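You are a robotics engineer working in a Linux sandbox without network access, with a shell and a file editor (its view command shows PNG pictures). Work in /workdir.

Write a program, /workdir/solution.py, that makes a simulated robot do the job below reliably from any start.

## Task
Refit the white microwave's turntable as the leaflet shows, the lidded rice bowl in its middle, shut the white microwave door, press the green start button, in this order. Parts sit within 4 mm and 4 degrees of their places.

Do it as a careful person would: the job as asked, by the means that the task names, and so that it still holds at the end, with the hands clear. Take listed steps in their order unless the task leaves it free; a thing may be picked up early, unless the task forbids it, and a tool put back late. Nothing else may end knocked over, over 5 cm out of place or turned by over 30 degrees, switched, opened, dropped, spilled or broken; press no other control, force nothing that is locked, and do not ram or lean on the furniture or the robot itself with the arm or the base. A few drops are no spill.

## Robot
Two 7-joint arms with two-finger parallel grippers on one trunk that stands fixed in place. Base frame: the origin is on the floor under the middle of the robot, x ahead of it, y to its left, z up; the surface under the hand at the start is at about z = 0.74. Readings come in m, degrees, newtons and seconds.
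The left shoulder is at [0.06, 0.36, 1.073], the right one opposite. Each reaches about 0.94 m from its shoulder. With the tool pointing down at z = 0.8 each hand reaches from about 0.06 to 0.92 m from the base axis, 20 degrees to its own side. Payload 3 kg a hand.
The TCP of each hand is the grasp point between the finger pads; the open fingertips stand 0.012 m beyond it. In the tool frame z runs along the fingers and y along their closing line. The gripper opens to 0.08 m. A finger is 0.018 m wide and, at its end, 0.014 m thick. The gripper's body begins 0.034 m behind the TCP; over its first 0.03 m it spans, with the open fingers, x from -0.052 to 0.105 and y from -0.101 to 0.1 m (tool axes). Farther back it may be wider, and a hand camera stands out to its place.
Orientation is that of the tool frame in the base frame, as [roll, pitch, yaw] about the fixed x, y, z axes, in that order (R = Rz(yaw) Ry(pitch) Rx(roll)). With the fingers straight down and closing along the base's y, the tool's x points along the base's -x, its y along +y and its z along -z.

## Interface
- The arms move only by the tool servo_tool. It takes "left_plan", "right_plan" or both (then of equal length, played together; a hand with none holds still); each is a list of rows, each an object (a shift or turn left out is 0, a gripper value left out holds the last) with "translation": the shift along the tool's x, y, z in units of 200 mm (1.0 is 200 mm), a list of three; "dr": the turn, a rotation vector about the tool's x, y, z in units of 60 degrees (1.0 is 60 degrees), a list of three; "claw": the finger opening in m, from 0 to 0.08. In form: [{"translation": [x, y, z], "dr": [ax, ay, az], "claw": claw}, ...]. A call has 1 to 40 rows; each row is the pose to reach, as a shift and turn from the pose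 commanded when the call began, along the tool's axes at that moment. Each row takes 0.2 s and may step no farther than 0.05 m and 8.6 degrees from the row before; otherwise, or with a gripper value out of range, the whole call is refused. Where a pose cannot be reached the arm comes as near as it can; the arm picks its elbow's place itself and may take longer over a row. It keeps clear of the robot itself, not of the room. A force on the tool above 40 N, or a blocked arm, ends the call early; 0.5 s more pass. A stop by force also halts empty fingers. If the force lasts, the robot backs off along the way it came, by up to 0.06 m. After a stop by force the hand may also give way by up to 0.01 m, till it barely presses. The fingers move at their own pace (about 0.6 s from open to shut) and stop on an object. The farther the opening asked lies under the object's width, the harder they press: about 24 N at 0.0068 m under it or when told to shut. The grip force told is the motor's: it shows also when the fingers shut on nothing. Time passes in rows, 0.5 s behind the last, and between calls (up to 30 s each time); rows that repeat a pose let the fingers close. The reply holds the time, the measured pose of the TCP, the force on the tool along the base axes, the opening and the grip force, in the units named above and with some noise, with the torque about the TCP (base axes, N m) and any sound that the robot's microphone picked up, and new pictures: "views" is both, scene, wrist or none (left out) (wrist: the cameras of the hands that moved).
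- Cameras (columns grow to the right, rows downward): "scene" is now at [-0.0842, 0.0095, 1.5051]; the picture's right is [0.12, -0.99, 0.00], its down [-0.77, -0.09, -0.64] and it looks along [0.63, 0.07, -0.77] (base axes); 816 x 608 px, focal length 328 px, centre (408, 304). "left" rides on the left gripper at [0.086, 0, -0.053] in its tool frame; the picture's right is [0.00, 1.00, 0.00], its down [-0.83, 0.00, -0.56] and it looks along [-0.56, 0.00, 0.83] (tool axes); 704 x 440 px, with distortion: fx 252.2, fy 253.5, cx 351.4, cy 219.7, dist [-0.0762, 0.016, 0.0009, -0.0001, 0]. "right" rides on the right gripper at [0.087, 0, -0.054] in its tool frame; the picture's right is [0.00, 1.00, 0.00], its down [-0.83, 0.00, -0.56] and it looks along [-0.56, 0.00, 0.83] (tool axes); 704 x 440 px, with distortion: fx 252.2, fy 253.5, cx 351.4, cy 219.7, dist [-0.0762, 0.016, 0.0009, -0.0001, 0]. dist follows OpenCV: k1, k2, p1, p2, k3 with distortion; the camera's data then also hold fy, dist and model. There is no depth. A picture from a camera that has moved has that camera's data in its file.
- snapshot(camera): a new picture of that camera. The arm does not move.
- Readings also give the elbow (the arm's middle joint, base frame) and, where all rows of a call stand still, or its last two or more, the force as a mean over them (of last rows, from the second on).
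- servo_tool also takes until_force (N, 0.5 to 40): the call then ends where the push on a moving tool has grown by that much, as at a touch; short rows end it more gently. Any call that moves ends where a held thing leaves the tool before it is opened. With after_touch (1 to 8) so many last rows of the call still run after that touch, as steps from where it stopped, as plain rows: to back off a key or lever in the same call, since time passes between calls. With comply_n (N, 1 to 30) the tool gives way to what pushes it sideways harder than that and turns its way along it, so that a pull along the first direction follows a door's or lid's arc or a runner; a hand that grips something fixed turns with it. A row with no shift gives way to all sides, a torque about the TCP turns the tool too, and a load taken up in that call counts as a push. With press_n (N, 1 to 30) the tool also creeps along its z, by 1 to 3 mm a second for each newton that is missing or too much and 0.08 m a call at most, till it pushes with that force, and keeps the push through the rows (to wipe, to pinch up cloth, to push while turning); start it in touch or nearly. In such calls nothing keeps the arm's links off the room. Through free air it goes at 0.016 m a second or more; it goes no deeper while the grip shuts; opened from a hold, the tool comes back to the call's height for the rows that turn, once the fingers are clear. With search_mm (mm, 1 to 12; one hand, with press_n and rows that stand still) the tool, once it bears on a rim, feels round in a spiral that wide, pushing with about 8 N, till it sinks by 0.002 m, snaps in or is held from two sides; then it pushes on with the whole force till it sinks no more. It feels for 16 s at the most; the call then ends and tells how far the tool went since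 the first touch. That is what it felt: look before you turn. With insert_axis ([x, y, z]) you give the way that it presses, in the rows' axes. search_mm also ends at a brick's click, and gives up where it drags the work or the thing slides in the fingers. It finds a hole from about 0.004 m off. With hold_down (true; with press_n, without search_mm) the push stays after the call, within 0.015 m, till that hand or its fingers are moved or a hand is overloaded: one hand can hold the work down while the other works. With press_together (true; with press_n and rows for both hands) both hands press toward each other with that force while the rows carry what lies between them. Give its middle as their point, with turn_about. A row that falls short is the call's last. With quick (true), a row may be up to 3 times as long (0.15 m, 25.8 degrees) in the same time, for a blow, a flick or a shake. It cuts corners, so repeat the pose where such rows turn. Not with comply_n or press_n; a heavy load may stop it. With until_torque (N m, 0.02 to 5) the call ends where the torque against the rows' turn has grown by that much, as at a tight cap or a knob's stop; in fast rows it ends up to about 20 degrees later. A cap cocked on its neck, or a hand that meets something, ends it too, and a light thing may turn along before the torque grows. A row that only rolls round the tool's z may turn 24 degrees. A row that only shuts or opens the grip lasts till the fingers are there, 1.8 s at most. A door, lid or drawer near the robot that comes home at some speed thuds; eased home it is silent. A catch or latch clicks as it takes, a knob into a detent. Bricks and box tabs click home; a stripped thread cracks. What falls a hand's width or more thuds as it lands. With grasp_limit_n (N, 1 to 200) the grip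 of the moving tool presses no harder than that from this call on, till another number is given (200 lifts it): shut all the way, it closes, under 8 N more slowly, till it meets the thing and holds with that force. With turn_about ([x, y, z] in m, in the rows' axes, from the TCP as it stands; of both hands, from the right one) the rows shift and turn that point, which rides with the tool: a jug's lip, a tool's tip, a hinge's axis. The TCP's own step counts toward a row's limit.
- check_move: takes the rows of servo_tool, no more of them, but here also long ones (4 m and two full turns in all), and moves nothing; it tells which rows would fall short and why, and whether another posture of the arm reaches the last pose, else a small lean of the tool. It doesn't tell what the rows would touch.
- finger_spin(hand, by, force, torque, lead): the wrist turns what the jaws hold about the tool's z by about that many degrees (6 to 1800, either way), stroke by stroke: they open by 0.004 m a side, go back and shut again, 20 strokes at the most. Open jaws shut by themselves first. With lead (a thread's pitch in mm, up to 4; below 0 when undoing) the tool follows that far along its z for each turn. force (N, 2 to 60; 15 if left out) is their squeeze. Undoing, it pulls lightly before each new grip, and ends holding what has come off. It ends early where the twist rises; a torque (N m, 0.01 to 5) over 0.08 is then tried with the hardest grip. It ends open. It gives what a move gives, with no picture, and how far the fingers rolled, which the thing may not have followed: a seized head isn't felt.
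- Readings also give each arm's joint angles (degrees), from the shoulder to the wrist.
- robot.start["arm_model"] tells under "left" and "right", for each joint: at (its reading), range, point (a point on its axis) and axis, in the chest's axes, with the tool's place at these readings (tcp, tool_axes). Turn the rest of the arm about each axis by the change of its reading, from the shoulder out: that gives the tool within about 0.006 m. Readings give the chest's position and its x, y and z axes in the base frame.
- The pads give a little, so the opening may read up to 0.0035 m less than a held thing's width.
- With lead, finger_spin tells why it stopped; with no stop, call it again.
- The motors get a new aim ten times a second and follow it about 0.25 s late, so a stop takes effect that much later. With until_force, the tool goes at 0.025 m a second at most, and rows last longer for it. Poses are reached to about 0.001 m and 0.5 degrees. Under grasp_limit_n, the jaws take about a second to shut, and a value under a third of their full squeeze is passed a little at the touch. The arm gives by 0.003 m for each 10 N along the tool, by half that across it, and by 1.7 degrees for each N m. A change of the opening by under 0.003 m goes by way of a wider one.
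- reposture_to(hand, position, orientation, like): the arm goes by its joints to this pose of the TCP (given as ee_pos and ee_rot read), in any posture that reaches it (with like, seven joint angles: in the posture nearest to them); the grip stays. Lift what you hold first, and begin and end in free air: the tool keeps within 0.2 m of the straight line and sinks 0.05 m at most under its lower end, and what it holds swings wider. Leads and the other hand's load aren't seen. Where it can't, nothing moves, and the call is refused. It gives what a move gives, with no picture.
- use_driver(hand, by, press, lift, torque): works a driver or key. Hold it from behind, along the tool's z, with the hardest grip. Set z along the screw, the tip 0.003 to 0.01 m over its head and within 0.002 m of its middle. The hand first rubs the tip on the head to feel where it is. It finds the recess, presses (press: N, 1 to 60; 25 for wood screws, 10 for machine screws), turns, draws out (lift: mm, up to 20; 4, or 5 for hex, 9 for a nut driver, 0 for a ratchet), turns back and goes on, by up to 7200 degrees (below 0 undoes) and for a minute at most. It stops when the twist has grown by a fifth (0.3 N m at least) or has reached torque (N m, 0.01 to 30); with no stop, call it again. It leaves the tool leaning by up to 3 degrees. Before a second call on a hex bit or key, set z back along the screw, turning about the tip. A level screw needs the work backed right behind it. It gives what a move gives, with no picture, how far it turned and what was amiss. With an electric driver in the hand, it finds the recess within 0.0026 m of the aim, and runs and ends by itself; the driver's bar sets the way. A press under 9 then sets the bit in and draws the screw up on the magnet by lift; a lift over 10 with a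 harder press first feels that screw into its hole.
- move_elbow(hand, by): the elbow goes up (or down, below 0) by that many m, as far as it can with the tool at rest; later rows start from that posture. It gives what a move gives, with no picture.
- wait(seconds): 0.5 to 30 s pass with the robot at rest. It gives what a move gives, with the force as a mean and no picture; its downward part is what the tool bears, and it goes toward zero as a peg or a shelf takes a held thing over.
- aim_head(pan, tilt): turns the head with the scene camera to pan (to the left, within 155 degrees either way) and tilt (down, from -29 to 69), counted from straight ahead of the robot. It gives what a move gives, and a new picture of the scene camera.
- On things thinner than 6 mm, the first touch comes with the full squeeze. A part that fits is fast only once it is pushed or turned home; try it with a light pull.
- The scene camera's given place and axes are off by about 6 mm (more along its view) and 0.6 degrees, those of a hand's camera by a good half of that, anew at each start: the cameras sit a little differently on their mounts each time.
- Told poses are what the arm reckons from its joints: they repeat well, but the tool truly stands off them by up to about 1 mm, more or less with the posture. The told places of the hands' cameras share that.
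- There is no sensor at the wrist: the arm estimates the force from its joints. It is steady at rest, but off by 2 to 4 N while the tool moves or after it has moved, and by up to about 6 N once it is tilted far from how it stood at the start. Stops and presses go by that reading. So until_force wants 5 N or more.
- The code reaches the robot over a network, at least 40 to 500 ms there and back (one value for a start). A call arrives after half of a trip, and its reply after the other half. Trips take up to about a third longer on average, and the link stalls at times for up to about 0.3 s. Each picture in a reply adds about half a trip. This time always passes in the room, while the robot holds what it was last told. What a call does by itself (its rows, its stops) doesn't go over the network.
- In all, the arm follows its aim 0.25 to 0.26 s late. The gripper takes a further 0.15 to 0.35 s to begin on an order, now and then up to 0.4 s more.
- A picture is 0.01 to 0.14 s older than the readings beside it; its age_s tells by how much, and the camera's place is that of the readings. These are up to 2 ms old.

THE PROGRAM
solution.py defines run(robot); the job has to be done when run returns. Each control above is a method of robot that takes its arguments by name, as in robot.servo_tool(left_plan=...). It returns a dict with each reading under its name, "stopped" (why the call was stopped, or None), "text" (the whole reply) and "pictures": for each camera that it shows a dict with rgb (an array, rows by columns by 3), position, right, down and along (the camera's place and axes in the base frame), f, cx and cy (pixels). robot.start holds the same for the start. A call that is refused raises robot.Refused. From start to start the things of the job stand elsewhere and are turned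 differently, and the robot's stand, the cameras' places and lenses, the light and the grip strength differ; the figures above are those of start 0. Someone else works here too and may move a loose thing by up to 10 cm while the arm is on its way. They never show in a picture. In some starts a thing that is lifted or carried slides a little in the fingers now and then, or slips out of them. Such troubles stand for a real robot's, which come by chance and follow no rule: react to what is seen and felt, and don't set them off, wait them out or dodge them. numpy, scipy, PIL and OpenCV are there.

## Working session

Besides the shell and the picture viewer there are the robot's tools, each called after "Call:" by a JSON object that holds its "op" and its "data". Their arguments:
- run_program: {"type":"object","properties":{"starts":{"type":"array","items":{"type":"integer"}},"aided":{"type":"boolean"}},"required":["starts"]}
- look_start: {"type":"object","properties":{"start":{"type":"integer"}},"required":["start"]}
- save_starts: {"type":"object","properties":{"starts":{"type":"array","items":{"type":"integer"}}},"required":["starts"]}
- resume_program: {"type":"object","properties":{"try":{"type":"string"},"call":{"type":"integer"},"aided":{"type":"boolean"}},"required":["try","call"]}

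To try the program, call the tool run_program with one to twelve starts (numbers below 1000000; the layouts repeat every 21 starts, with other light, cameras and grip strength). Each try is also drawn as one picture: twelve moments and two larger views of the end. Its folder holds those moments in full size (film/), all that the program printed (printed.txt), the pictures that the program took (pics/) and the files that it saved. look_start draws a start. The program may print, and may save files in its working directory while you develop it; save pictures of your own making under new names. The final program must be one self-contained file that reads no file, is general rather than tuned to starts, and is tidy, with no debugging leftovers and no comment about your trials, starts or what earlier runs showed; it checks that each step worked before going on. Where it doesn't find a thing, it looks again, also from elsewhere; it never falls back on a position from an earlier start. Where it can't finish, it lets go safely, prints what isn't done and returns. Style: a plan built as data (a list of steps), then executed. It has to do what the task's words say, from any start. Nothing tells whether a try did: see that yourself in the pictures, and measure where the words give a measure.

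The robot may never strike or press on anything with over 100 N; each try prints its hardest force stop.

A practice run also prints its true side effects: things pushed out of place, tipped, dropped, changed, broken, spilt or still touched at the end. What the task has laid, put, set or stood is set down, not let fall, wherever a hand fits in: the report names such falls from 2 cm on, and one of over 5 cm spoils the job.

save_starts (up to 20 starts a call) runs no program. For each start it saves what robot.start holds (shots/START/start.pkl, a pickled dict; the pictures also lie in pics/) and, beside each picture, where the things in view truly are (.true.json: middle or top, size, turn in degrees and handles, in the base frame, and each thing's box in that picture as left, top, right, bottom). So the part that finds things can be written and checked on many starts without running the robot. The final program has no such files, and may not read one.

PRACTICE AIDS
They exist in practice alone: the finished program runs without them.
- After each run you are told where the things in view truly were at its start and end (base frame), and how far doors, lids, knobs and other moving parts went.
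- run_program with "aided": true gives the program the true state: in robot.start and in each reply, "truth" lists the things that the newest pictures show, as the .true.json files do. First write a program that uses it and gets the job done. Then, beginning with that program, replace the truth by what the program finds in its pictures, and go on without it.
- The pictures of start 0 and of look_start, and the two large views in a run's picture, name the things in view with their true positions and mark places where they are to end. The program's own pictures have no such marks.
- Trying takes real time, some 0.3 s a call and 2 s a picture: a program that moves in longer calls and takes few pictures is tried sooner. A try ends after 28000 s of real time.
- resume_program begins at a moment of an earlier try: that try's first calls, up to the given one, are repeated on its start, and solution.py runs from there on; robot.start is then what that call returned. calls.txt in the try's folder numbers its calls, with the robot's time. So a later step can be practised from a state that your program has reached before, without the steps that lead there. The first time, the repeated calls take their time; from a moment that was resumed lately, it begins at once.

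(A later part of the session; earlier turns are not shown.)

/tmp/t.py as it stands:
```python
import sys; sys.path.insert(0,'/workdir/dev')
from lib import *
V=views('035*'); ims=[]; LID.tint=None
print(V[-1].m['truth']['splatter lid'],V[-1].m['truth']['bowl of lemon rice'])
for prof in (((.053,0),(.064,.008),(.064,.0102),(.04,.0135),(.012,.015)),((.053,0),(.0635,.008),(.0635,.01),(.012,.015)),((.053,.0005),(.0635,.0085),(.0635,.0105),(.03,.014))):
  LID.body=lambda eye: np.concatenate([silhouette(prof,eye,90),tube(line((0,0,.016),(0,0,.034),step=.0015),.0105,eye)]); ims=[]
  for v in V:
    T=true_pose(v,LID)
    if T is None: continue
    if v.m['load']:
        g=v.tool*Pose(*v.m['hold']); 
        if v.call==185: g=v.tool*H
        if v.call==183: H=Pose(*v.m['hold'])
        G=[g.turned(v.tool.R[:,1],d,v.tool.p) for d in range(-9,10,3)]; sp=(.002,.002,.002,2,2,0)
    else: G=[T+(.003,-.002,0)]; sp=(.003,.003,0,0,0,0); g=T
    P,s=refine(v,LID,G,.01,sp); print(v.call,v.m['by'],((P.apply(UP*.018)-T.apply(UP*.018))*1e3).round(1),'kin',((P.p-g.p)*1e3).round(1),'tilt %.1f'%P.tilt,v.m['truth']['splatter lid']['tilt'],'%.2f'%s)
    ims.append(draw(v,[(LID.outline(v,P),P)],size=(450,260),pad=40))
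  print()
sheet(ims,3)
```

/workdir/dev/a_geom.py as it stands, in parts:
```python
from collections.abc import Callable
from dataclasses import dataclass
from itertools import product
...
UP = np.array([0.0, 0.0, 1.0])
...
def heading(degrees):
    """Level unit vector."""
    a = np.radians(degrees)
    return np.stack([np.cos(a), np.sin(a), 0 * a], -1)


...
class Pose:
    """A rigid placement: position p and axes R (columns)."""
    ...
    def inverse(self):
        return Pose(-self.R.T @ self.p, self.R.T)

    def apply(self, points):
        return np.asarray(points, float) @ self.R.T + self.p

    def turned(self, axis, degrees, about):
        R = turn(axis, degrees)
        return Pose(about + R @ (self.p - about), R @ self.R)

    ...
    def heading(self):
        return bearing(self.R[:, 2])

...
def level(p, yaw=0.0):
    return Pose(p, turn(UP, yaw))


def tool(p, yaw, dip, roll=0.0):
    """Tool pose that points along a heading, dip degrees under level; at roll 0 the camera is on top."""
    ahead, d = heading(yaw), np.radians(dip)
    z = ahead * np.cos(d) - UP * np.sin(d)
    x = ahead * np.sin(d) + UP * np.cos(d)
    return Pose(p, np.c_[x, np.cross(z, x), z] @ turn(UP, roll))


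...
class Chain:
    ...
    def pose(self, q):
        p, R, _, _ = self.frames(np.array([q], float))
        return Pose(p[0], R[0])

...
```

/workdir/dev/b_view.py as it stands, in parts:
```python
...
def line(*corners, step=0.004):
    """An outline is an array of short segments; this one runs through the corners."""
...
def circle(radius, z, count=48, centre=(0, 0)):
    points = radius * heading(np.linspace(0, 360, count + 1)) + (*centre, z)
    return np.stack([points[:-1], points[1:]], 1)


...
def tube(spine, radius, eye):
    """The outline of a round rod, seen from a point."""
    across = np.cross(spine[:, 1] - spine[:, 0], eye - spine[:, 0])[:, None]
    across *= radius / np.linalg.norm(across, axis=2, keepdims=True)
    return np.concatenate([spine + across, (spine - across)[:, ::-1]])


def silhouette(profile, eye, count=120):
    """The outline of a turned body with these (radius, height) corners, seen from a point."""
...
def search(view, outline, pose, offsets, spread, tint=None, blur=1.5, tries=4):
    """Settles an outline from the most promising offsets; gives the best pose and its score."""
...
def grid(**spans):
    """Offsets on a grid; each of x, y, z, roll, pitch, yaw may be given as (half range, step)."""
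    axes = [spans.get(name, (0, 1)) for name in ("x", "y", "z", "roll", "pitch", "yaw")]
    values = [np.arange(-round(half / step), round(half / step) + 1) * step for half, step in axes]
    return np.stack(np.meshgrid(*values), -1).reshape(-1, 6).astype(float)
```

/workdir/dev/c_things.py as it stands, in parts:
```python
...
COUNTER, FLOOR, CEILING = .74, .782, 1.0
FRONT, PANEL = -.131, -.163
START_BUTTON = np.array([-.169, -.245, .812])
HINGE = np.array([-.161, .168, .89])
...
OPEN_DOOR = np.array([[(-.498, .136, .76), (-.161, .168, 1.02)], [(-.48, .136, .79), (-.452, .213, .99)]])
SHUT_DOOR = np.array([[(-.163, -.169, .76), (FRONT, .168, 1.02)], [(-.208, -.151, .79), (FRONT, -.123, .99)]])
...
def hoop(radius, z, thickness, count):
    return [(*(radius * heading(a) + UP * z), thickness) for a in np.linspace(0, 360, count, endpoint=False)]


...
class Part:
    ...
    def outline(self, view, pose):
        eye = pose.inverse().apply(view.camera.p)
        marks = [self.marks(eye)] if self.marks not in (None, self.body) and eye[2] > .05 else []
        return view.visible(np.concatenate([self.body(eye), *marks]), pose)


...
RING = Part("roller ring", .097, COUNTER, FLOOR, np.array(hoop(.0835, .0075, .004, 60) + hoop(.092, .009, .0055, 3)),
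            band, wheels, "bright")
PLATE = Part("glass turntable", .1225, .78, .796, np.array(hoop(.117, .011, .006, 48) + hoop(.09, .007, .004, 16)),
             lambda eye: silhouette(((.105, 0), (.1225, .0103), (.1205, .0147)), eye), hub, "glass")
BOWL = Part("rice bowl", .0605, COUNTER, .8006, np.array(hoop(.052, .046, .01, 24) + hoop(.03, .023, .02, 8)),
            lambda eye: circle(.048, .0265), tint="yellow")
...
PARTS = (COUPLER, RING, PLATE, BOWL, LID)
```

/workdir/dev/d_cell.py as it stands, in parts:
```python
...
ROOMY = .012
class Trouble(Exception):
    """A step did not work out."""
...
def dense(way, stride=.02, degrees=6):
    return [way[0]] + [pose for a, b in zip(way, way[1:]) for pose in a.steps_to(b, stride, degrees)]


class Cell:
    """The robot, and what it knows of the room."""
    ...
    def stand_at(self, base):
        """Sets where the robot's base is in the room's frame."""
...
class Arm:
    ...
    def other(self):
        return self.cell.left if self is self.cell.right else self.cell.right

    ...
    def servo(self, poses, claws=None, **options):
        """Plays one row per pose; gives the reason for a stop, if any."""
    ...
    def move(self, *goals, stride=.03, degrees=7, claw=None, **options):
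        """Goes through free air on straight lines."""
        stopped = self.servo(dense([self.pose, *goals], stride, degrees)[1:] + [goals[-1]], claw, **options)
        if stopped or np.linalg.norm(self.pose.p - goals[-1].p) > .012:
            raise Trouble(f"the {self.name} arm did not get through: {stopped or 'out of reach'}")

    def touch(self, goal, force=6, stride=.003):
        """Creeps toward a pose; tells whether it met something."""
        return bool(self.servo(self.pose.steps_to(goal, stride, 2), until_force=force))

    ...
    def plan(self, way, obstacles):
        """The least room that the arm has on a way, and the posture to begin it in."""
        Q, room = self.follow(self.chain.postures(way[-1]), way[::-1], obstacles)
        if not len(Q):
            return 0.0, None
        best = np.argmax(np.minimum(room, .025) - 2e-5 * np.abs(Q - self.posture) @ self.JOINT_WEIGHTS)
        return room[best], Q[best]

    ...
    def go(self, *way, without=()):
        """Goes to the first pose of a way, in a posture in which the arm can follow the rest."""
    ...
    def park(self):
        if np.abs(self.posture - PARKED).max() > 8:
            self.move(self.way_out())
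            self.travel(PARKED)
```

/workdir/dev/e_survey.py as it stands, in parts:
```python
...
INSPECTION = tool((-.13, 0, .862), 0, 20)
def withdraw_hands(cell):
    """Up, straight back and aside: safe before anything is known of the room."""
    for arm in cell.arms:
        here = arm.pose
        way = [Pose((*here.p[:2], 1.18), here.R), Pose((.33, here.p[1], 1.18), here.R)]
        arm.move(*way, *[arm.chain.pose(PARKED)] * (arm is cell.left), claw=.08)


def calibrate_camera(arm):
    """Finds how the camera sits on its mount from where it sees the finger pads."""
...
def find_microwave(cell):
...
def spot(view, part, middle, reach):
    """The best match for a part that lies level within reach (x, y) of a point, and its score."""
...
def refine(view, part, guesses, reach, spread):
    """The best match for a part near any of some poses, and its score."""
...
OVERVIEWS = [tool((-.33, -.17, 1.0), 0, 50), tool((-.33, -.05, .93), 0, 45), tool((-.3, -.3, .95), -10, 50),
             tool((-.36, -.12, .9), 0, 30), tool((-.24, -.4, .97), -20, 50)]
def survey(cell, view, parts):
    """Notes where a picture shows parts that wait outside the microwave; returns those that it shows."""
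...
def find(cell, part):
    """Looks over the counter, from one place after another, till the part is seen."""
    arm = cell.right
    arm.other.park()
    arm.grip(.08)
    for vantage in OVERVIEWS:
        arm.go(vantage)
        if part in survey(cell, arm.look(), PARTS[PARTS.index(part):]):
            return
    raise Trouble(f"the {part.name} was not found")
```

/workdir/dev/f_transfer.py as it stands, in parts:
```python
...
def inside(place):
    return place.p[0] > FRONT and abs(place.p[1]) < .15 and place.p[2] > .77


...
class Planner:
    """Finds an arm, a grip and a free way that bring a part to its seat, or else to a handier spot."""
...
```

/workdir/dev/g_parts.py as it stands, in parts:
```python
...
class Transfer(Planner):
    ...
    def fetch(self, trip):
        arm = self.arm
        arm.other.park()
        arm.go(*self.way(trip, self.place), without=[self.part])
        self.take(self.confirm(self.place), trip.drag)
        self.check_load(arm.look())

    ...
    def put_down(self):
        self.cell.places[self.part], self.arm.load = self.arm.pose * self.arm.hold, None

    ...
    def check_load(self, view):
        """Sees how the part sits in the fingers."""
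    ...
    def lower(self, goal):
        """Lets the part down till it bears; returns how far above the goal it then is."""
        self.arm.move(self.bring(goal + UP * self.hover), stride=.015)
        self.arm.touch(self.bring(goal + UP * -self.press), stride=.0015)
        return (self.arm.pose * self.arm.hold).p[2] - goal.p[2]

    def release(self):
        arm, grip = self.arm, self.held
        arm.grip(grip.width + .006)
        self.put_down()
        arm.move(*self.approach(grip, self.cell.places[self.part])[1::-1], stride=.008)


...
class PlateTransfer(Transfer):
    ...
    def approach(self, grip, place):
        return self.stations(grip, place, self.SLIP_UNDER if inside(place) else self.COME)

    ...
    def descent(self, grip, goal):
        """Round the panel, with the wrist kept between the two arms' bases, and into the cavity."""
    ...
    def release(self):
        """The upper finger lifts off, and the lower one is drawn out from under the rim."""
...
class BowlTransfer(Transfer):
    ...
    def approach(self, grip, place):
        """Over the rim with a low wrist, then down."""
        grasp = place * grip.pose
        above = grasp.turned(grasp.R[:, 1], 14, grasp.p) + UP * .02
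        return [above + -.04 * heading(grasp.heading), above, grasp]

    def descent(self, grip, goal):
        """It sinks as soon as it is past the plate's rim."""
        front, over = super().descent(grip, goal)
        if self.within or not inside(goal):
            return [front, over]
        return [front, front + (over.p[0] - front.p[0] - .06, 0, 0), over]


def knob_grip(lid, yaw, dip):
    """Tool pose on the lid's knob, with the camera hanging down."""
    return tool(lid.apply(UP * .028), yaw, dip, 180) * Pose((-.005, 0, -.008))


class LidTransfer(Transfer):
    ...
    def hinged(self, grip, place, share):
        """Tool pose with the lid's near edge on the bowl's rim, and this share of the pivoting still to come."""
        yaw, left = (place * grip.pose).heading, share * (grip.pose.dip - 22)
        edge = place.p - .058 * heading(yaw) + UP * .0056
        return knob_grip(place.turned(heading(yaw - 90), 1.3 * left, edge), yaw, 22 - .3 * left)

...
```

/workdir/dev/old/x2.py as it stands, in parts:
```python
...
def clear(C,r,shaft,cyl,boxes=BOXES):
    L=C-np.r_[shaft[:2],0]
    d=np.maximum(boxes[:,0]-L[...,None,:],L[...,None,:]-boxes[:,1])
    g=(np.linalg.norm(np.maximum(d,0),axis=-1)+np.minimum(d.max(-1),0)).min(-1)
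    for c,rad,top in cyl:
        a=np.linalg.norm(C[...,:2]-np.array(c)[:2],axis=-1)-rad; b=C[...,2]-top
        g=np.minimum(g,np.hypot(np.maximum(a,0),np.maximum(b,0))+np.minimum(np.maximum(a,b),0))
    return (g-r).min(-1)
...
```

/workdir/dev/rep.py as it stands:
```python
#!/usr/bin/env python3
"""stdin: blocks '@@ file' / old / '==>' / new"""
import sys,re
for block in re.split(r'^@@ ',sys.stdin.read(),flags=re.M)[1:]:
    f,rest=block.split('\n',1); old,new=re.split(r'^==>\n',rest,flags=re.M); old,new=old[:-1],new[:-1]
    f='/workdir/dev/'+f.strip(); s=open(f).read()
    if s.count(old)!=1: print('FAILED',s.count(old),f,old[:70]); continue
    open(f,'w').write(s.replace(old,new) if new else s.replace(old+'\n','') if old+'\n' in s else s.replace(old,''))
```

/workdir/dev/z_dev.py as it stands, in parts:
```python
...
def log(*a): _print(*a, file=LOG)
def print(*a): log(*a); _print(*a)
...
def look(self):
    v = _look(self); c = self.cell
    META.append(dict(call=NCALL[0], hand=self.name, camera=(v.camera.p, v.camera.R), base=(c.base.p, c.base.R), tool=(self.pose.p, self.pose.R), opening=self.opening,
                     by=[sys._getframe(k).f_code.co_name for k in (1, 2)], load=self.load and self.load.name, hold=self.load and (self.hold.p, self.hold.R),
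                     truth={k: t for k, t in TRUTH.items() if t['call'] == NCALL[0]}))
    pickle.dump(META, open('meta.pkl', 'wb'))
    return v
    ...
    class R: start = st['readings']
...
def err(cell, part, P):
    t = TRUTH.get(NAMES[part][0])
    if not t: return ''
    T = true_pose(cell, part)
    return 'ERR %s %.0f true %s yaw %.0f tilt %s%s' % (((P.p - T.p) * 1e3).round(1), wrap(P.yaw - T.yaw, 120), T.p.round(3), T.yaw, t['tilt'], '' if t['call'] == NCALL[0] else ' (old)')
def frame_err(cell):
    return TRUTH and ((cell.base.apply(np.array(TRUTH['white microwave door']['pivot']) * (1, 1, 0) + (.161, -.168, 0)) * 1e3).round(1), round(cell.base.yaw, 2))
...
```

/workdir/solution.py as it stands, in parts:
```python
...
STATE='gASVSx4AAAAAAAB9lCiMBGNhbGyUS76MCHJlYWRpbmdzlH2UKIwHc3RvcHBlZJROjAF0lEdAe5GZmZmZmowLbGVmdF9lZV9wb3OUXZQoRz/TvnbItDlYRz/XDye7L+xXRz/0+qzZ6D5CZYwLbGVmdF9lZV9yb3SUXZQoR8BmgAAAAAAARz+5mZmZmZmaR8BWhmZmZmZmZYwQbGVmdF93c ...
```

```bash
cd /workdir/dev && sed -i "s/^V=views('035\*'); ims=\[\]/V=views('035*'); ims=[]; LID.tint=None/" /tmp/t.py && python3 /tmp/t.py | tail -n +2
```

```text
171 ['find', 'do'] [-0.1  1.5  0. ] kin [-0.1  1.5  0. ] tilt 0.0 0 0.61
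176 ['confirm', 'fetch'] [-0.5 -0.9  0. ] kin [-0.5 -0.9  0. ] tilt 0.0 0 0.79
179 ['confirm', 'take'] [-0.4 -1.   0. ] kin [-0.4 -1.   0. ] tilt 0.0 0 0.72
183 ['fetch', 'run'] [ 0.6 -1.5  0.2] kin [ 0.6 -0.6 -0.2] tilt 1.1 0 0.62
185 ['seat', 'run'] [ 1.2 -0.2  0.7] kin [ 0.9 -0.3  0.5] tilt 32.1 33 0.75
188 ['seat', 'run'] [-0.  -0.2  0.3] kin [ 0.4 -0.3  0.3] tilt 1.3 1 0.66
194 ['run', '<module>'] [0.7 1.3 0. ] kin [0.7 1.3 0. ] tilt 0.0 0 0.77

171 ['find', 'do'] [-0.5  1.4  0. ] kin [-0.5  1.4  0. ] tilt 0.0 0 0.60
176 ['confirm', 'fetch'] [-1.  -0.8  0. ] kin [-1.  -0.8  0. ] tilt 0.0 0 0.81
179 ['confirm', 'take'] [-0.9 -1.   0. ] kin [-0.9 -1.   0. ] tilt 0.0 0 0.69
183 ['fetch', 'run'] [ 0.3 -1.   0.8] kin [ 0.4 -0.1  0.4] tilt 0.5 0 0.63
185 ['seat', 'run'] [ 0.7 -0.3  1.1] kin [ 0.6 -0.4  1. ] tilt 32.7 33 0.72
188 ['seat', 'run'] [ 6.  -1.4  0.8] kin [ 6.6 -1.5  0.8] tilt 2.0 1 0.66
194 ['run', '<module>'] [0.3 1.3 0. ] kin [0.3 1.3 0. ] tilt 0.0 0 0.77

171 ['find', 'do'] [-0.6  1.6  0. ] kin [-0.6  1.6  0. ] tilt 0.0 0 0.60
176 ['confirm', 'fetch'] [-1.5 -0.6  0. ] kin [-1.5 -0.6  0. ] tilt 0.0 0 0.80
179 ['confirm', 'take'] [-1.5 -0.8  0. ] kin [-1.5 -0.8  0. ] tilt 0.0 0 0.69
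183 ['fetch', 'run'] [ 0.1 -1.3  0.2] kin [ 0.3 -0.4 -0.2] tilt 0.7 0 0.65
185 ['seat', 'run'] [ 0.9 -0.2  0.6] kin [ 0.8 -0.3  0.4] tilt 32.6 33 0.75
188 ['seat', 'run'] [ 6.  -1.4  0.3] kin [ 6.6 -1.5  0.3] tilt 2.0 1 0.66
194 ['run', '<module>'] [-0.3  1.3  0. ] kin [-0.3  1.3  0. ] tilt 0.0 0 0.77
```

```bash
cd /workdir/dev && ./rep.py <<'EOF'
@@ c_things.py
    tint: str = None
    least_score: float = .3
==>
    tint: str = None
    glossy: bool = False        # whether the tint is lost in low, close views
    least_score: float = .3
@@ c_things.py
COUPLER = Part(
==>
def dome(eye):
    brim = silhouette(((.053, 0), (.064, .008), (.064, .0102), (.04, .0135), (.012, .015)), eye, 90)
    knob = [tube(line((0, 0, .016), (0, 0, .034), step=.0015), .0105, eye)] if eye[2] < .1 else []
    return np.concatenate([brim, *knob])


COUPLER = Part(
@@ c_things.py
LID = Part("lid", .064, COUNTER, .85,
           np.array(hoop(.06, .007, .004, 36) + hoop(.035, .009, .005, 12) + [(0, 0, .026, .011)]),
           lambda eye: circle(.0635, .0075), tint="blue")
==>
LID = Part("lid", .064, COUNTER, .849,
           np.array(hoop(.06, .007, .004, 36) + hoop(.035, .009, .005, 12) + [(0, 0, .026, .011)]),
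           dome, tint="blue", glossy=True)
@@ e_survey.py
    offsets = grid(x=(reach, step), y=(reach, step))
    starts, fits = [], []
    for guess in guesses:
        scores = view.scores(part.outline(view, guess), guess, offsets, part.tint, 1.5)
==>
    offsets, tint = grid(x=(reach, step), y=(reach, step)), None if part.glossy else part.tint
    starts, fits = [], []
    for guess in guesses:
        scores = view.scores(part.outline(view, guess), guess, offsets, tint, 1.5)
@@ e_survey.py
pose, spread, part.tint, reaches)
==>
pose, spread, tint, reaches)
@@ e_survey.py
def find(cell, part):
    """Looks over the counter, from one place after another, till the part is seen."""
    arm = cell.right
    arm.other.park()
    arm.grip(.08)
    for vantage in OVERVIEWS:
        arm.go(vantage)
        if part in survey(cell, arm.look(), PARTS[PARTS.index(part):]):
            return
    raise Trouble(f"the {part.name} was not found")
==>
def look_from(cell, vantage):
    cell.left.park()
    cell.right.go(vantage)
    if cell.right.opening < .07:
        cell.right.grip(.08)
    return cell.right.look()


def inspect(cell, part):
    """Looks into the cavity; notes where the part is and tells whether it is there at all."""
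    view = look_from(cell, INSPECTION + ((-.04, 0, .01) if part.seat > PLATE.seat else 0))
    place, score = spot(view, part, UP * part.seat, [.14 - part.radius] * 2)
    log('inspect', part.name, place.p, round(place.yaw), round(float(score), 2), err(cell, part, place))
    free, s2 = refine(view, part, [place], .002, (.003, .003, .003, 2, 2, 2)); log('   free', free.p, 'tilt %.1f %.2f' % (free.tilt, s2), err(cell, part, free))
    if part is PLATE: ring, s2 = spot(view, RING, UP * RING.seat, (.015, .015)); log('   ring', ring.p, '%.2f' % s2, err(cell, RING, ring))
    cell.places.pop(part, None)
    if score > .7 * part.least_score:
        cell.places[part] = place
    return part in cell.places


def find(cell, part):
    """Looks over the counter, from one place after another, till the part is seen; then into the cavity."""
    waiting = PARTS[PARTS.index(part):]
    if not (any(part in survey(cell, look_from(cell, vantage), waiting) for vantage in OVERVIEWS)
            or inspect(cell, part)):
        raise Trouble(f"the {part.name} was not found")
@@ d_cell.py
        self.places = {}
==>
        self.places = {}
        self.sounds = []
@@ d_cell.py
        self.readings.update(reply)
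        return reply
==>
        self.readings.update(reply)
        self.sounds.append(reply.get("heard") or "")
        return reply

    def heard(self, sound):
        return any(sound in noise for noise in self.sounds)
@@ d_cell.py
        self.hold = None        # and its pose in the tool frame
==>
        self.hold = None        # and its pose in the tool frame
        self.trail = []         # where the tool has been since it took the part up
@@ d_cell.py
        stopped = self.servo(dense([self.pose, *goals], stride, degrees)[1:] + [goals[-1]], claw, **options)
==>
        way = dense([self.pose, *goals], stride, degrees)
        stopped = self.servo(way[1:] + way[-1:], claw, **options)
        self.trail += way[:np.argmin([np.linalg.norm(pose.p - self.pose.p) for pose in way]) + 1]
@@ g_parts.py
        self.arm, self.grip = trip.arm, trip.grip
        self.fetch(trip)
        self.arm.move(*self.descent(self.held, trip.goal)[:-1], stride=.02, degrees=4)
        if inside(trip.goal):
            self.seat(trip.goal)
        else:
            self.lower(trip.goal)
        self.release()
==>
        self.arm, self.grip = trip.arm, trip.grip
        try:
            self.fetch(trip)
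            self.arm.move(*self.descent(self.held, trip.goal)[:-1], stride=.02, degrees=4)
            if inside(trip.goal):
                self.seat(trip.goal)
            else:
                self.lower(trip.goal)
        except Trouble:
            self.back_out()
            raise
        self.release()

    def back_out(self):
        """Puts a part that is still held back by the way it came, and frees the fingers."""
        arm = self.arm
        if arm.load and self.lost():
            self.put_down()
        elif arm.load:
            arm.servo(dense([arm.pose, *arm.trail[::-1]]))
            arm.load, self.cell.places[self.part] = None, self.place
        arm.grip(max(arm.opening, self.grip.opening))
        if np.linalg.norm(arm.pose.p - (self.place * self.grip.pose).p) < .05:
            arm.servo(dense([arm.pose, *self.approach(self.grip, self.place)[1::-1]], .008))

    def lost(self):
        return self.arm.opening < max(self.grip.width / 3, .001)
@@ g_parts.py
        self.arm.load, self.arm.hold = self.part, hold
==>
        self.arm.load, self.arm.hold, self.arm.trail = self.part, hold, []
@@ g_parts.py
        if arm.opening < self.grip.width - .005 or score < .6 * part.least_score:
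==>
        if self.lost() or score < .6 * part.least_score:
@@ g_parts.py
        log('height', self.lower(goal))
        self.check_load(arm.look())
==>
        self.cell.sounds.clear()
        height = self.lower(goal)
        log('height', height, self.cell.heard("snap"))
        if not self.cell.heard("snap"):
            arm.servo([arm.pose] * 8, press_n=10, insert_axis=(-arm.pose.R[2]).tolist(),
                      **({"search_mm": 4} if height > .004 else {}))
@@ g_parts.py
yaw, dip), .0184) for yaw
==>
yaw, dip), .021) for yaw
@@ g_parts.py
        edge = place.p - .058 * heading(yaw) + UP * .0056
==>
        edge = place.p - .058 * heading(yaw) + UP * .0066
@@ g_parts.py
        arm, grip = self.arm, self.held
        self.check_load(arm.look())
        arm.grip(0, 3)
        arm.move(*[self.hinged(grip, goal, share) for share in (1, .75, .5, .25, 0)], stride=.002, degrees=1)
        arm.hold = arm.pose.inverse() * goal
        self.check_load(arm.look())
==>
        arm = self.arm
        self.check_load(arm.look())
        arm.grip(0, 3)
        slid = self.hinged(self.held, goal, 1).R @ (arm.hold.apply(KNOB) - self.grip.pose.inverse().apply(KNOB))
        log('slid', slid)
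        arm.move(*[self.hinged(self.held, goal, share) + -slid for share in (1, .75, .5, .25, 0)], stride=.002, degrees=1)
        arm.hold = arm.pose.inverse() * goal
@@ g_parts.py
def knob_grip(lid, yaw, dip):
    """Tool pose on the lid's knob, with the camera hanging down."""
    return tool(lid.apply(UP * .028), yaw, dip, 180) * Pose((-.005, 0, -.008))
==>
KNOB = UP * .028


def knob_grip(lid, yaw, dip):
    """Tool pose on the lid's knob, with the camera hanging down."""
    return tool(lid.apply(KNOB), yaw, dip, 180) * Pose((-.005, 0, -.008))
@@ f_transfer.py
            seat = level((0, 0, self.part.seat), yaw)
==>
            seat = level(self.cell.seat_of(self.part), yaw)
@@ d_cell.py
    def obstacles(self, without=(), balls=np.empty((0, 4))):
==>
    def seat_of(self, part):
        """Where a part belongs; the bowl and the lid follow what they stand on."""
        support, share = {BOWL: (PLATE, .5), LID: (BOWL, 1)}.get(part, (None, 0))
        return np.append(self.places[support].p[:2] * share if support else (0, 0), part.seat)

    def obstacles(self, without=(), balls=np.empty((0, 4))):
EOF
cat > h_job.py <<'EOF'


# ---------------------------------------------------------------- the steps

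def get_ready(cell, attempt):
    if attempt == 0:
        withdraw_hands(cell)
    for arm in cell.arms:
        calibrate_camera(arm)
    cell.stand_at(Pose((0, 0, 0)))
    find_microwave(cell)
    return True


def fit(kind):
    """The step that brings a part to its seat and looks whether it sits there."""
    part = kind.part

    def act(cell, attempt):
        def within():
            return part in cell.places and inside(cell.places[part]) and inspect(cell, part)

        def seated():
            return np.linalg.norm(cell.places[part].p - cell.seat_of(part)) < (.003 if attempt == 0 else .004)

        if not within():
            find(cell, part)
        if not seated():
            transfer = kind(cell)
            transfer.run(transfer.choose())
            return within() and seated()
        return True

    return act


def roomiest(cell, ways):
    """Takes an arm, its fingers shut, to the beginning of the first way that it has room for."""
    for enough in (ROOMY, 0):
        for way, arm in product(ways, cell.arms[::-1]):
            if arm.plan(way, cell.obstacles())[0] > enough:
                arm.other.park()
                arm.grip(0)
                arm.go(*way)
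                cell.sounds.clear()
                return arm, way
    raise Trouble("neither arm has room for the move")


def shut_door(cell, attempt):
    """The fingertips push the door round by its outer face and ease it home."""
    homes = [tool((PANEL - .012, y, .995), 0, dip, 180) for y, dip in product((-.07, -.02), (78, 88))]
    arcs = [[home.turned(UP, -angle, HINGE) for angle in range(97, 3, -3)] for home in homes]
    arm, way = roomiest(cell, [[arc[0] + UP * .07, *arc] for arc in arcs])
    arm.move(*way[1:], stride=.013)
    met = arm.touch(arm.pose + (.03, 0, 0), 15 + 5 * attempt, .002)
    home = met and abs(arm.pose.p[0] - homes[0].p[0]) < .005
    arm.move(arm.pose + (-.04, 0, .01))
    cell.door = SHUT_DOOR if home else OPEN_DOOR
    return home and (cell.heard("click") or attempt > 0)


def press_start(cell, attempt):
    presses = [tool(START_BUTTON, yaw, 12) * Pose((0, 0, -.012)) for yaw in (0, -10, 10)]
    arm, (before, press) = roomiest(cell, [[press + (-.08, 0, 0), press] for press in presses])
    span = (.01, .001)
    shift, score = search(arm.look(), BUTTON_OUTLINE, Pose((0, 0, 0)), grid(y=span, z=span), (0, .002, .002, 0, 0, 0),
                          "green")
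    log('button', shift.p, score)
    if score < .3:
        raise Trouble("the green button was not seen")
    arm.move(press + shift.p + (-.012, 0, 0))
    arm.touch(press + shift.p + (.008, 0, 0), 8 + 3 * attempt, .001)
    arm.move(before)
    return cell.heard("click")


@dataclass
class Step:
    title: str
    act: Callable       # does the step, or a part of it, and tells whether it is then done
    attempts: int


PLAN = [
    Step("find the microwave", get_ready, 2),
    Step("put the drive coupler on the shaft", fit(CouplerTransfer), 8),
    Step("lay the roller ring in its track", fit(RingTransfer), 7),
    Step("set the glass turntable on the coupler", fit(PlateTransfer), 6),
    Step("stand the rice bowl in its middle", fit(BowlTransfer), 6),
    Step("put the lid on the bowl", fit(LidTransfer), 6),
    Step("shut the door", shut_door, 3),
    Step("press the green start button", press_start, 3),
]


def carry_out(cell, step):
    for attempt in range(step.attempts):
        try:
            if step.act(cell, attempt):
                return True
        except Trouble as trouble:
            print(f"{step.title}: {trouble}")
    return False


def run(robot):
    cell = Cell(robot)
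    for number, step in enumerate(PLAN):
        if not carry_out(cell, step):
            for arm in cell.arms[:2 * number]:
                with suppress(Trouble):
                    arm.park()
            print("Not done:", "; ".join(step.title for step in PLAN[number:]))
            return
    print("Done.")
EOF
sed -i 's/^from dataclasses import dataclass/from contextlib import suppress\nfrom dataclasses import dataclass/' a_geom.py
cat > x_main.py <<'EOF'
def run(robot):
    cell=make_cell(robot); t0=time.time(); first=pickle.loads(base64.b64decode(STATE)).get('step',FIRST) if STATE else 0
    for n,step in list(enumerate(PLAN))[first:LAST]:
        log('==',step.title)
        if not carry_out(cell,step): print('NOT DONE',step.title); return
        save_state(cell,str(n),n+1)
    print('DONE real %.0f s'%(time.time()-t0))
FIRST=0; LAST=99
_choose=Planner.choose
def choose(self):
    t0=time.process_time(); T=_choose(self); G=self.place*T.grip.pose
    log('trip',T.arm.name,'h%.0f d%.0f'%(G.heading,G.dip),'w',T.grip.width,'drag',T.drag[:2],'to',T.goal.p.round(3),round(T.goal.yaw),'cost %.1f'%T.cost,'%.0fs'%(time.process_time()-t0)); return T
Planner.choose=choose
EOF
./rep.py <<'EOF'
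@@ z_dev.py
def save_state(cell, tag):
==>
def save_state(cell, tag, step=0):
@@ z_dev.py
    st = dict(call=NCALL[0], readings
==>
    st = dict(step=step, call=NCALL[0], readings
@@ z_dev.py
cell.readings['t'])
def make_cell
==>
cell.readings['t'], frame_err(cell) if tag == '0' else '')
def make_cell
EOF
./mk.sh x_main.py
```

```text
(no output)
```

Call:
{"op": "run_program", "data": {"starts": [0,1], "aided": true}}

```text
start 0: the program ran to its end; ended at 406 s after 194 calls; force stops 0; side effects: none; picture: runs/037_start0/film.png
truly, at the start (base frame, m): roller ring middle [0.498, 0.214, 0.747], turned -86.0 degrees; small glass turntable middle [0.643, -0.276, 0.784], turned -85.0 degrees; bowl of lemon rice middle [0.442, 0.026, 0.767], turned -90.0 degrees; splatter lid middle [0.525, -0.112, 0.758], turned -85.0 degrees; drive coupler middle [0.513, 0.175, 0.746], turned -93.0 degrees; white microwave door middle [0.402, 0.315, 0.89], turned to 90.0 degrees (shut 0.0, open 90.0); green start button middle [0.566, -0.085, 0.812], slid to -0.0 (shut 0.0, open 0.003); white microwave time dial middle [0.559, -0.063, 0.89], turned to 0.0 degrees (shut 0.0, open 300.0); turntable leaflet middle [0.717, 0.105, 1.153], turned -90.0 degrees; red stop button middle [0.566, -0.041, 0.812], slid to -0.0 (shut 0.0, open 0.003); drying stand middle [0.643, -0.276, 0.76], turned -85.0 degrees
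truly, at the end (base frame, m): roller ring middle [0.738, 0.159, 0.789], turned -99.0 degrees; small glass turntable middle [0.732, 0.16, 0.8], turned -66.0 degrees; bowl of lemon rice middle [0.741, 0.159, 0.828], turned -92.0 degrees; splatter lid middle [0.729, 0.159, 0.873], turned -75.0 degrees; drive coupler middle [0.734, 0.162, 0.789], turned -49.0 degrees; white microwave door middle [0.402, 0.315, 0.89], turned to 90.0 degrees (shut 0.0, open 90.0); green start button middle [0.566, -0.085, 0.812], slid to -0.0 (shut 0.0, open 0.003); red stop button middle [0.566, -0.041, 0.812], slid to -0.0 (shut 0.0, open 0.003); white microwave time dial middle [0.559, -0.063, 0.89], turned to 0.0 degrees (shut 0.0, open 300.0); turntable leaflet middle [0.717, 0.105, 1.153], turned -90.0 degrees
truly, parts that move: white microwave door turns from 0 (shut) to 90 (open) degrees: 90 at the start, 90 to 90 on the way, 90 at the end; green start button slides from 0 (shut) to 3 (open) mm: -0 at the start, -0 to -0 on the way, -0 at the end; white microwave time dial turns from 0 (shut) to 300 (open) degrees: 0 at the start, 0 to 0 on the way, 0 at the end; red stop button slides from 0 (shut) to 3 (open) mm: -0 at the start, -0 to -0 on the way, -0 at the end; turntable drive shaft turns from 0 (shut) to 90 (open) degrees: 0 at the start, -0.3 to 0 on the way, -0.2 at the end
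put the drive coupler on the shaft: the right arm has no room for its move
put the lid on the bowl: there is no free way to fetch the lid
put the lid on the bowl: there is no free way to fetch the lid
put the lid on the bowl: there is no free way to fetch the lid
put the lid on the bowl: there is no free way to fetch the lid
put the lid on the bowl: there is no free way to fetch the lid
NOT DONE put the lid on the bowl

start 1: the program ran to its end; ended at 310 s after 149 calls; force stops 0; side effects: none; picture: runs/037_start1/film.png
truly, at the start (base frame, m): roller ring middle [0.495, 0.232, 0.747], turned -84.0 degrees; small glass turntable middle [0.638, -0.291, 0.784], turned -93.0 degrees; bowl of lemon rice middle [0.442, 0.026, 0.767], turned -90.0 degrees; splatter lid middle [0.544, -0.112, 0.758], turned -93.0 degrees; drive coupler middle [0.533, 0.124, 0.746], turned -86.0 degrees; white microwave door middle [0.402, 0.315, 0.89], turned to 90.0 degrees (shut 0.0, open 90.0); green start button middle [0.566, -0.085, 0.812], slid to -0.0 (shut 0.0, open 0.003); turntable leaflet middle [0.766, 0.098, 1.153], turned -93.0 degrees; white microwave time dial middle [0.559, -0.063, 0.89], turned to 0.0 degrees (shut 0.0, open 300.0); red stop button middle [0.566, -0.041, 0.812], slid to -0.0 (shut 0.0, open 0.003); drying stand middle [0.638, -0.291, 0.76], turned -93.0 degrees
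truly, at the end (base frame, m): roller ring middle [0.739, 0.158, 0.789], turned -112.0 degrees; small glass turntable middle [0.726, 0.157, 0.806], turned -70.0 degrees; bowl of lemon rice middle [0.409, -0.025, 0.767], turned -93.0 degrees; splatter lid middle [0.544, -0.112, 0.758], turned -93.0 degrees; drive coupler middle [0.734, 0.157, 0.789], turned -133.0 degrees; white microwave door middle [0.402, 0.315, 0.89], turned to 90.0 degrees (shut 0.0, open 90.0); turntable drive shaft middle [0.731, 0.16, 0.787], turned to 58.4 degrees (shut 0.0, open 90.0); turntable leaflet middle [0.766, 0.098, 1.153], turned -93.0 degrees
truly, parts that move: white microwave door turns from 0 (shut) to 90 (open) degrees: 90 at the start, 90 to 90 on the way, 90 at the end; green start button slides from 0 (shut) to 3 (open) mm: -0 at the start, -0 to -0 on the way, -0 at the end; white microwave time dial turns from 0 (shut) to 300 (open) degrees: 0 at the start, 0 to 0 on the way, 0 at the end; red stop button slides from 0 (shut) to 3 (open) mm: -0 at the start, -0 to -0 on the way, -0 at the end; turntable drive shaft turns from 0 (shut) to 90 (open) degrees: 0 at the start, 0 to 73.6 on the way, 58.4 at the end
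set the glass turntable on the coupler: there is no free way to fetch the glass turntable
set the glass turntable on the coupler: there is no free way to fetch the glass turntable
set the glass turntable on the coupler: there is no free way to fetch the glass turntable
set the glass turntable on the coupler: there is no free way to fetch the glass turntable
set the glass turntable on the coupler: there is no free way to fetch the glass turntable
NOT DONE set the glass turntable on the coupler
```

```bash
cd /workdir/dev; cat > g.sh <<'EOF'
#!/bin/bash
# g.sh run [pattern] : compact log
grep -v '^  #\|^survey' /workdir/runs/$1/log.txt | grep -E "${2:-.}" | sed 's/  */ /g; s/\[ /[/g; s/ \]/]/g; s/\([[ -]\)0\./\1./g' | uniq | cut -c1-${W:-150}
EOF
chmod +x g.sh; ./g.sh 037_start0 | head -62; echo; ./g.sh 037_start1 | head -46
```

```text
== find the microwave
STATE 0 call 15 t 28.0 (array([.3, 1. , -.2]), np.float64(0.17))
== put the drive coupler on the shaft
trip right h58 d58 w .0337 drag [. .] to [-.34 -.2 .74] 0 cost 6.1 8s
confirm [.0004 -.0006 .] .59 ERR [.7 -1.3 .2] 0 true [-.222 .016 .74] yaw -3 tilt 0
confirm [.0001 .0001 .] .83 ERR [.8 -1.2 .2] 0 true [-.222 .016 .74] yaw -3 tilt 0
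load [.0019 .0027 .0005] tilt 10.5 .54 ERR [2. 1.4 .1] 1 true [-.221 .016 .803] yaw -3 tilt 0
trip right h0 d40 w .0337 drag [. .] to [. . .782] 20 cost 4.6 0s
put the drive coupler on the shaft: the right arm has no room for its move
trip right h-0 d40 w .0337 drag [. .] to [. . .782] 20 cost 4.9 0s
confirm [.001 .0005 .] .83 ERR [.3 -.4 .2] 1 true [-.342 -.202 .74] yaw -1 tilt 0
confirm [-.0003 -.0001 .] .67 ERR [-. -.5 .2] -0 true [-.342 -.202 .74] yaw -1 tilt 0
load [.0008 -.0001 -.0001] tilt 1.5 .42 ERR [.2 -1. .2] -0 true [-.342 -.201 .803] yaw 0 tilt 1
load [-.0011 -.0003 -.0001] tilt 1.2 .44 ERR [-.3 -.6 -.6] -0 true [-.038 .001 .799] yaw 20 tilt 1
goal [.0004 .0004 .782]
height .006325789562893314 False
inspect drive coupler [.0017 -.0003 .782] 19 .54 ERR [2.2 -.9 -.8] -1 true [-. .001 .783] yaw 20 tilt 0
 free [.0017 -.0005 .7826] tilt 2.0 .54 ERR [2.2 -1.1 -.2] -1 true [-. .001 .783] yaw 20 tilt 0
STATE 1 call 70 t 148.2 
== lay the roller ring in its track
trip right h64 d42 w .006 drag [. -.02] to [. . .782] -10 cost 6.0 1s
confirm [.001 .0007 .] .63 ERR [.7 . .2] -1 true [-.238 .054 .74] yaw 4 tilt 0
confirm [.0004 .0009 .] .51 ERR [1.1 .9 .2] -1 true [-.238 .054 .74] yaw 4 tilt 0
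load [.001 .0002 .001] tilt 1.5 .53 ERR [.9 -.6 .8] -1 true [-.237 .036 .803] yaw 5 tilt 0
load [.0008 .0006 -.0014] tilt .5 .46 ERR [1.5 -.3 -.8] -0 true [-.001 .001 .797] yaw -9 tilt 1
inspect roller ring [-.0005 .0001 .782] -10 .54 ERR [1.4 -.8 .2] 0 true [-.002 .001 .782] yaw -10 tilt 0
 free [-.0012 -.0001 .7834] tilt .3 .55 ERR [.7 -1. 1.6] 0 true [-.002 .001 .782] yaw -10 tilt 0
STATE 2 call 103 t 213.9 
== set the glass turntable on the coupler
trip right h-14 d-5 w .008 drag [. .] to [. . .796] 20 cost 2.6 0s
confirm [.0003 .0023 .] .59 ERR [2. .7 .2] -1 true [-.086 -.435 .78] yaw 5 tilt 0
load [-.0015 -.0025 .0067] tilt 1.8 .59 ERR [-.8 -1.1 2.3] 1 true [-.068 -.441 .907] yaw 5 tilt 2
load [-.0053 .0021 -.0234] tilt 15.7 .69 ERR [-.3 .4 1.6] 0 true [-.012 -.001 .834] yaw 19 tilt 15
load [-.0004 .002 .0006] tilt 1.7 .7 ERR [.3 1.1 .8] -3 true [-.015 .001 .802] yaw 22 tilt 2
load [.0008 .0013 -.0011] tilt 2.5 .74 ERR [.5 1.5 1.2] -2 true [.001 -. .799] yaw 23 tilt 2
load [.0005 .0004 -.] tilt 2.5 .74 ERR [.8 1.4 1.2] -1 true [.001 -.001 .799] yaw 23 tilt 2
load [-. .0002 -.0006] tilt 2.4 .74 ERR [.5 1. 1.1] -3 true [.001 -.001 .799] yaw 23 tilt 2
inspect glass turntable [.0018 -.0004 .796] 22 .49 ERR [.6 -1.4 .2] -2 true [.001 .001 .796] yaw 24 tilt 0
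 free [.0016 -.0003 .7969] tilt .6 .50 ERR [.3 -1.3 1.1] -0 true [.001 .001 .796] yaw 24 tilt 0
 ring [.0034 .0003 .782] .44 ERR [1.2 -.5 .2] -0 true [.002 .001 .782] yaw -9 tilt 0
STATE 3 call 134 t 290.9 
== stand the rice bowl in its middle
trip right h-19 d30 w .005 drag [. .] to [.001 -. .801] 0 cost 2.4 1s
confirm [.0006 .0008 .] .74 ERR [.3 .3 .7] -0 true [-.289 -.136 .739] yaw 0 tilt 0
confirm [-.0002 .0002 .] .8 ERR [.1 .5 .7] -0 true [-.289 -.136 .739] yaw 0 tilt 0
load [.0038 .0025 .0026] tilt 4.3 .75 ERR [1.1 1.9 -.1] 2 true [-.287 -.135 .819] yaw -2 tilt 4
load [-.0004 -.0005 .0012] tilt .3 .73 ERR [. .3 .3] 3 true [. -.001 .807] yaw -3 tilt 0
inspect rice bowl [.0009 .0001 .8006] 0 .73 ERR [.6 -.9 .3] 3 true [. .001 .8] yaw -3 tilt 0
 free [.0013 . .8006] tilt 1.1 .74 ERR [1.1 -1. .2] 3 true [. .001 .8] yaw -3 tilt 0
STATE 4 call 159 t 336.0 
== put the lid on the bowl
trip right h-15 d47 w .021 drag [-.04 .] to [.001 . .849] 10 cost 6.4 2s
confirm [.001 .0007 .] .76 ERR [.5 -.2 .2] -6 true [-.205 -.272 .74] yaw 5 tilt 0
confirm [-.0002 -.0001 .] .71 ERR [.3 -.3 .2] -7 true [-.205 -.272 .74] yaw 5 tilt 0
load [.0004 -. -.0005] tilt 1.4 .58 ERR [.3 -.1 -.1] -5 true [-.245 -.272 .76] yaw 5 tilt 0
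load [-.0001 -.0002 -.] tilt 30.0 .71 ERR [10.6 -1.7 3.2] -3 true [-.013 .002 .881] yaw 12 tilt 31
slid [.001 -.0001 .0003]
inspect lid [.0149 -.0052 .849] 0 .33 ERR [16.7 -5.2 -5.8] -15 true [-.002 -. .855] yaw 15 tilt 9
 free [-.0025 -.0001 .8536] tilt 7.4 .69 ERR [-.7 -.1 -1.2] -15 true [-.002 -. .855] yaw 15 tilt 9
inspect lid [.0155 -.0053 .849] 0 .33 ERR [17.2 -5.3 -5.8] -15 true [-.002 -. .855] yaw 15 tilt 9
 free [.0001 .0001 .8535] tilt 7.7 .68 ERR [1.8 .1 -1.3] -15 true [-.002 -. .855] yaw 15 tilt 9
put the lid on the bowl: there is no free way to fetch the lid

== find the microwave
STATE 0 call 12 t 25.8 (array([2. , -. , .1]), np.float64(0.37))
== put the drive coupler on the shaft
trip right h6 d83 w .0086 drag [. .] to [-.3 -.28 .74] -40 cost 7.7 7s
confirm [.0019 -.0001 .] .8 ERR [.8 -.2 -.1] 0 true [-.2 -.038 .74] yaw 4 tilt 0
confirm [-. .0001 .] .53 ERR [.8 -.1 -.1] -0 true [-.2 -.038 .74] yaw 4 tilt 0
load [-.0012 -.0005 .0013] tilt 3.8 .67 ERR [-.2 -.4 1.7] -1 true [-.2 -.038 .802] yaw 5 tilt 0
trip left h81 d40 w .0337 drag [. .] to [. . .782] -100 cost 4.9 0s
confirm [.0028 -.0004 .] .7 ERR [1.7 -.9 -.1] -0 true [-.3 -.279 .74] yaw -39 tilt 0
confirm [.0001 -.0003 .] .7 ERR [1.7 -1.2 -.1] -1 true [-.3 -.279 .74] yaw -39 tilt 0
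load [.0022 .0002 .001] tilt 2.4 .45 ERR [1.5 -1.2 .1] 1 true [-.298 -.279 .803] yaw -38 tilt 2
load [-.0009 .0008 -.0017] tilt 2.7 .36 ERR [-1. -1.8 -1.] 0 true [-.038 .002 .798] yaw -101 tilt 3
goal [.0014 -.0014 .782]
height 3.357507008305838e-05 True
inspect drive coupler [.002 -.0003 .782] 19 .47 ERR [.2 -.2 -1.1] -1 true [.002 -. .783] yaw -101 tilt 0
 free [.0019 -.0005 .7824] tilt 1.4 .46 ERR [.1 -.3 -.7] -1 true [.002 -. .783] yaw -101 tilt 0
STATE 1 call 70 t 153.1 
== lay the roller ring in its track
trip right h76 d42 w .006 drag [. -.04] to [. . .782] -20 cost 9.7 2s
confirm [.0008 -.0014 .] .62 ERR [.7 -1.8 -.1] 0 true [-.24 .07 .74] yaw 6 tilt 0
confirm [-.0002 .0016 .] .53 ERR [.5 -.3 -.1] -0 true [-.24 .07 .74] yaw 6 tilt 0
load [-. .0009 .001] tilt .1 .52 ERR [.6 -.6 1.3] 0 true [-.239 .031 .802] yaw 7 tilt 0
load [.0018 .0005 -.0003] tilt 1.1 .41 ERR [1.5 .1 .4] 0 true [. .001 .796] yaw -20 tilt 0
inspect roller ring [-.0004 -.0003 .782] -20 .49 ERR [.4 -.1 -.1] 0 true [-.001 -. .782] yaw -21 tilt 0
 free [-.0009 -.0004 .7829] tilt .3 .49 ERR [-.1 -.2 .8] 0 true [-.001 -. .782] yaw -21 tilt 0
STATE 2 call 101 t 214.1 
== set the glass turntable on the coupler
trip right h-20 d-5 w .008 drag [. .] to [. . .796] 20 cost 2.7 0s
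confirm [.0035 .0022 .] .51 ERR [1.6 1.2 -.1] 0 true [-.088 -.452 .78] yaw -3 tilt 0
load [.0072 .0085 -.0058] tilt 8.4 .44 ERR [9.6 8.5 1.9] 0 true [-.073 -.458 .894] yaw -3 tilt 10
load [-.0036 -.0035 .0013] tilt 8.7 .42 ERR [3. 8.3 5.7] 1 true [-.009 -.001 .843] yaw 19 tilt 12
load [-.0007 -.0045 .0005] tilt 2.0 .5 ERR [1.3 1.6 .5] -3 true [-.016 -.006 .802] yaw 21 tilt 2
load [-.0004 -.001 .0008] tilt 1.8 .59 ERR [.7 1.5 .3] -2 true [.001 -.001 .802] yaw 21 tilt 2
load [-. -.0003 .0001] tilt 1.8 .63 ERR [.7 1.2 .5] -2 true [.003 .001 .802] yaw 21 tilt 2
load [.0001 .0033 .0001] tilt 1.6 .61 ERR [.4 1.8 .3] -2 true [.003 -. .802] yaw 23 tilt 1
load [.0004 .0037 .0001] tilt 1.8 .61 ERR [.4 2.4 .4] -4 true [. -.004 .802] yaw 25 tilt 2
load [.0007 -.0026 -.] tilt 1.4 .62 ERR [.6 1.2 .2] -1 true [. -.003 .802] yaw 22 tilt 1
load [-.0001 -.0023 -.0015] tilt 2.3 .54 ERR [.3 .7 .6] -4 true [. -.003 .802] yaw 22 tilt 2
load [.0004 -.0013 .0016] tilt 1.2 .59 ERR [1.2 1.7 .3] -2 true [-.001 -.003 .802] yaw 20 tilt 1
inspect glass turntable [.0083 .0015 .796] -6 .23 ERR [11.3 4.5 -6.1] -26 true [-.003 -.003 .802] yaw 20 tilt 0
 free [.0035 .0008 .7999] tilt 2.9 .33 ERR [6.5 3.9 -2.2] -23 true [-.003 -.003 .802] yaw 20 tilt 0
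 ring [.0053 -.0003 .782] .34 ERR [.1 -.2 -.1] -0 true [.005 -. .782] yaw -22 tilt 0
inspect glass turntable [.008 .0016 .796] 52 .23 ERR [11. 4.7 -6.1] 32 true [-.003 -.003 .802] yaw 20 tilt 0
 free [.0039 . .8001] tilt 2.9 .30 ERR [6.8 3.1 -2.] 32 true [-.003 -.003 .802] yaw 20 tilt 0
 ring [.0053 -.0002 .782] .31 ERR [.1 -.1 -.1] -0 true [.005 -. .782] yaw -22 tilt 0
set the glass turntable on the coupler: there is no free way to fetch the glass turntable
```

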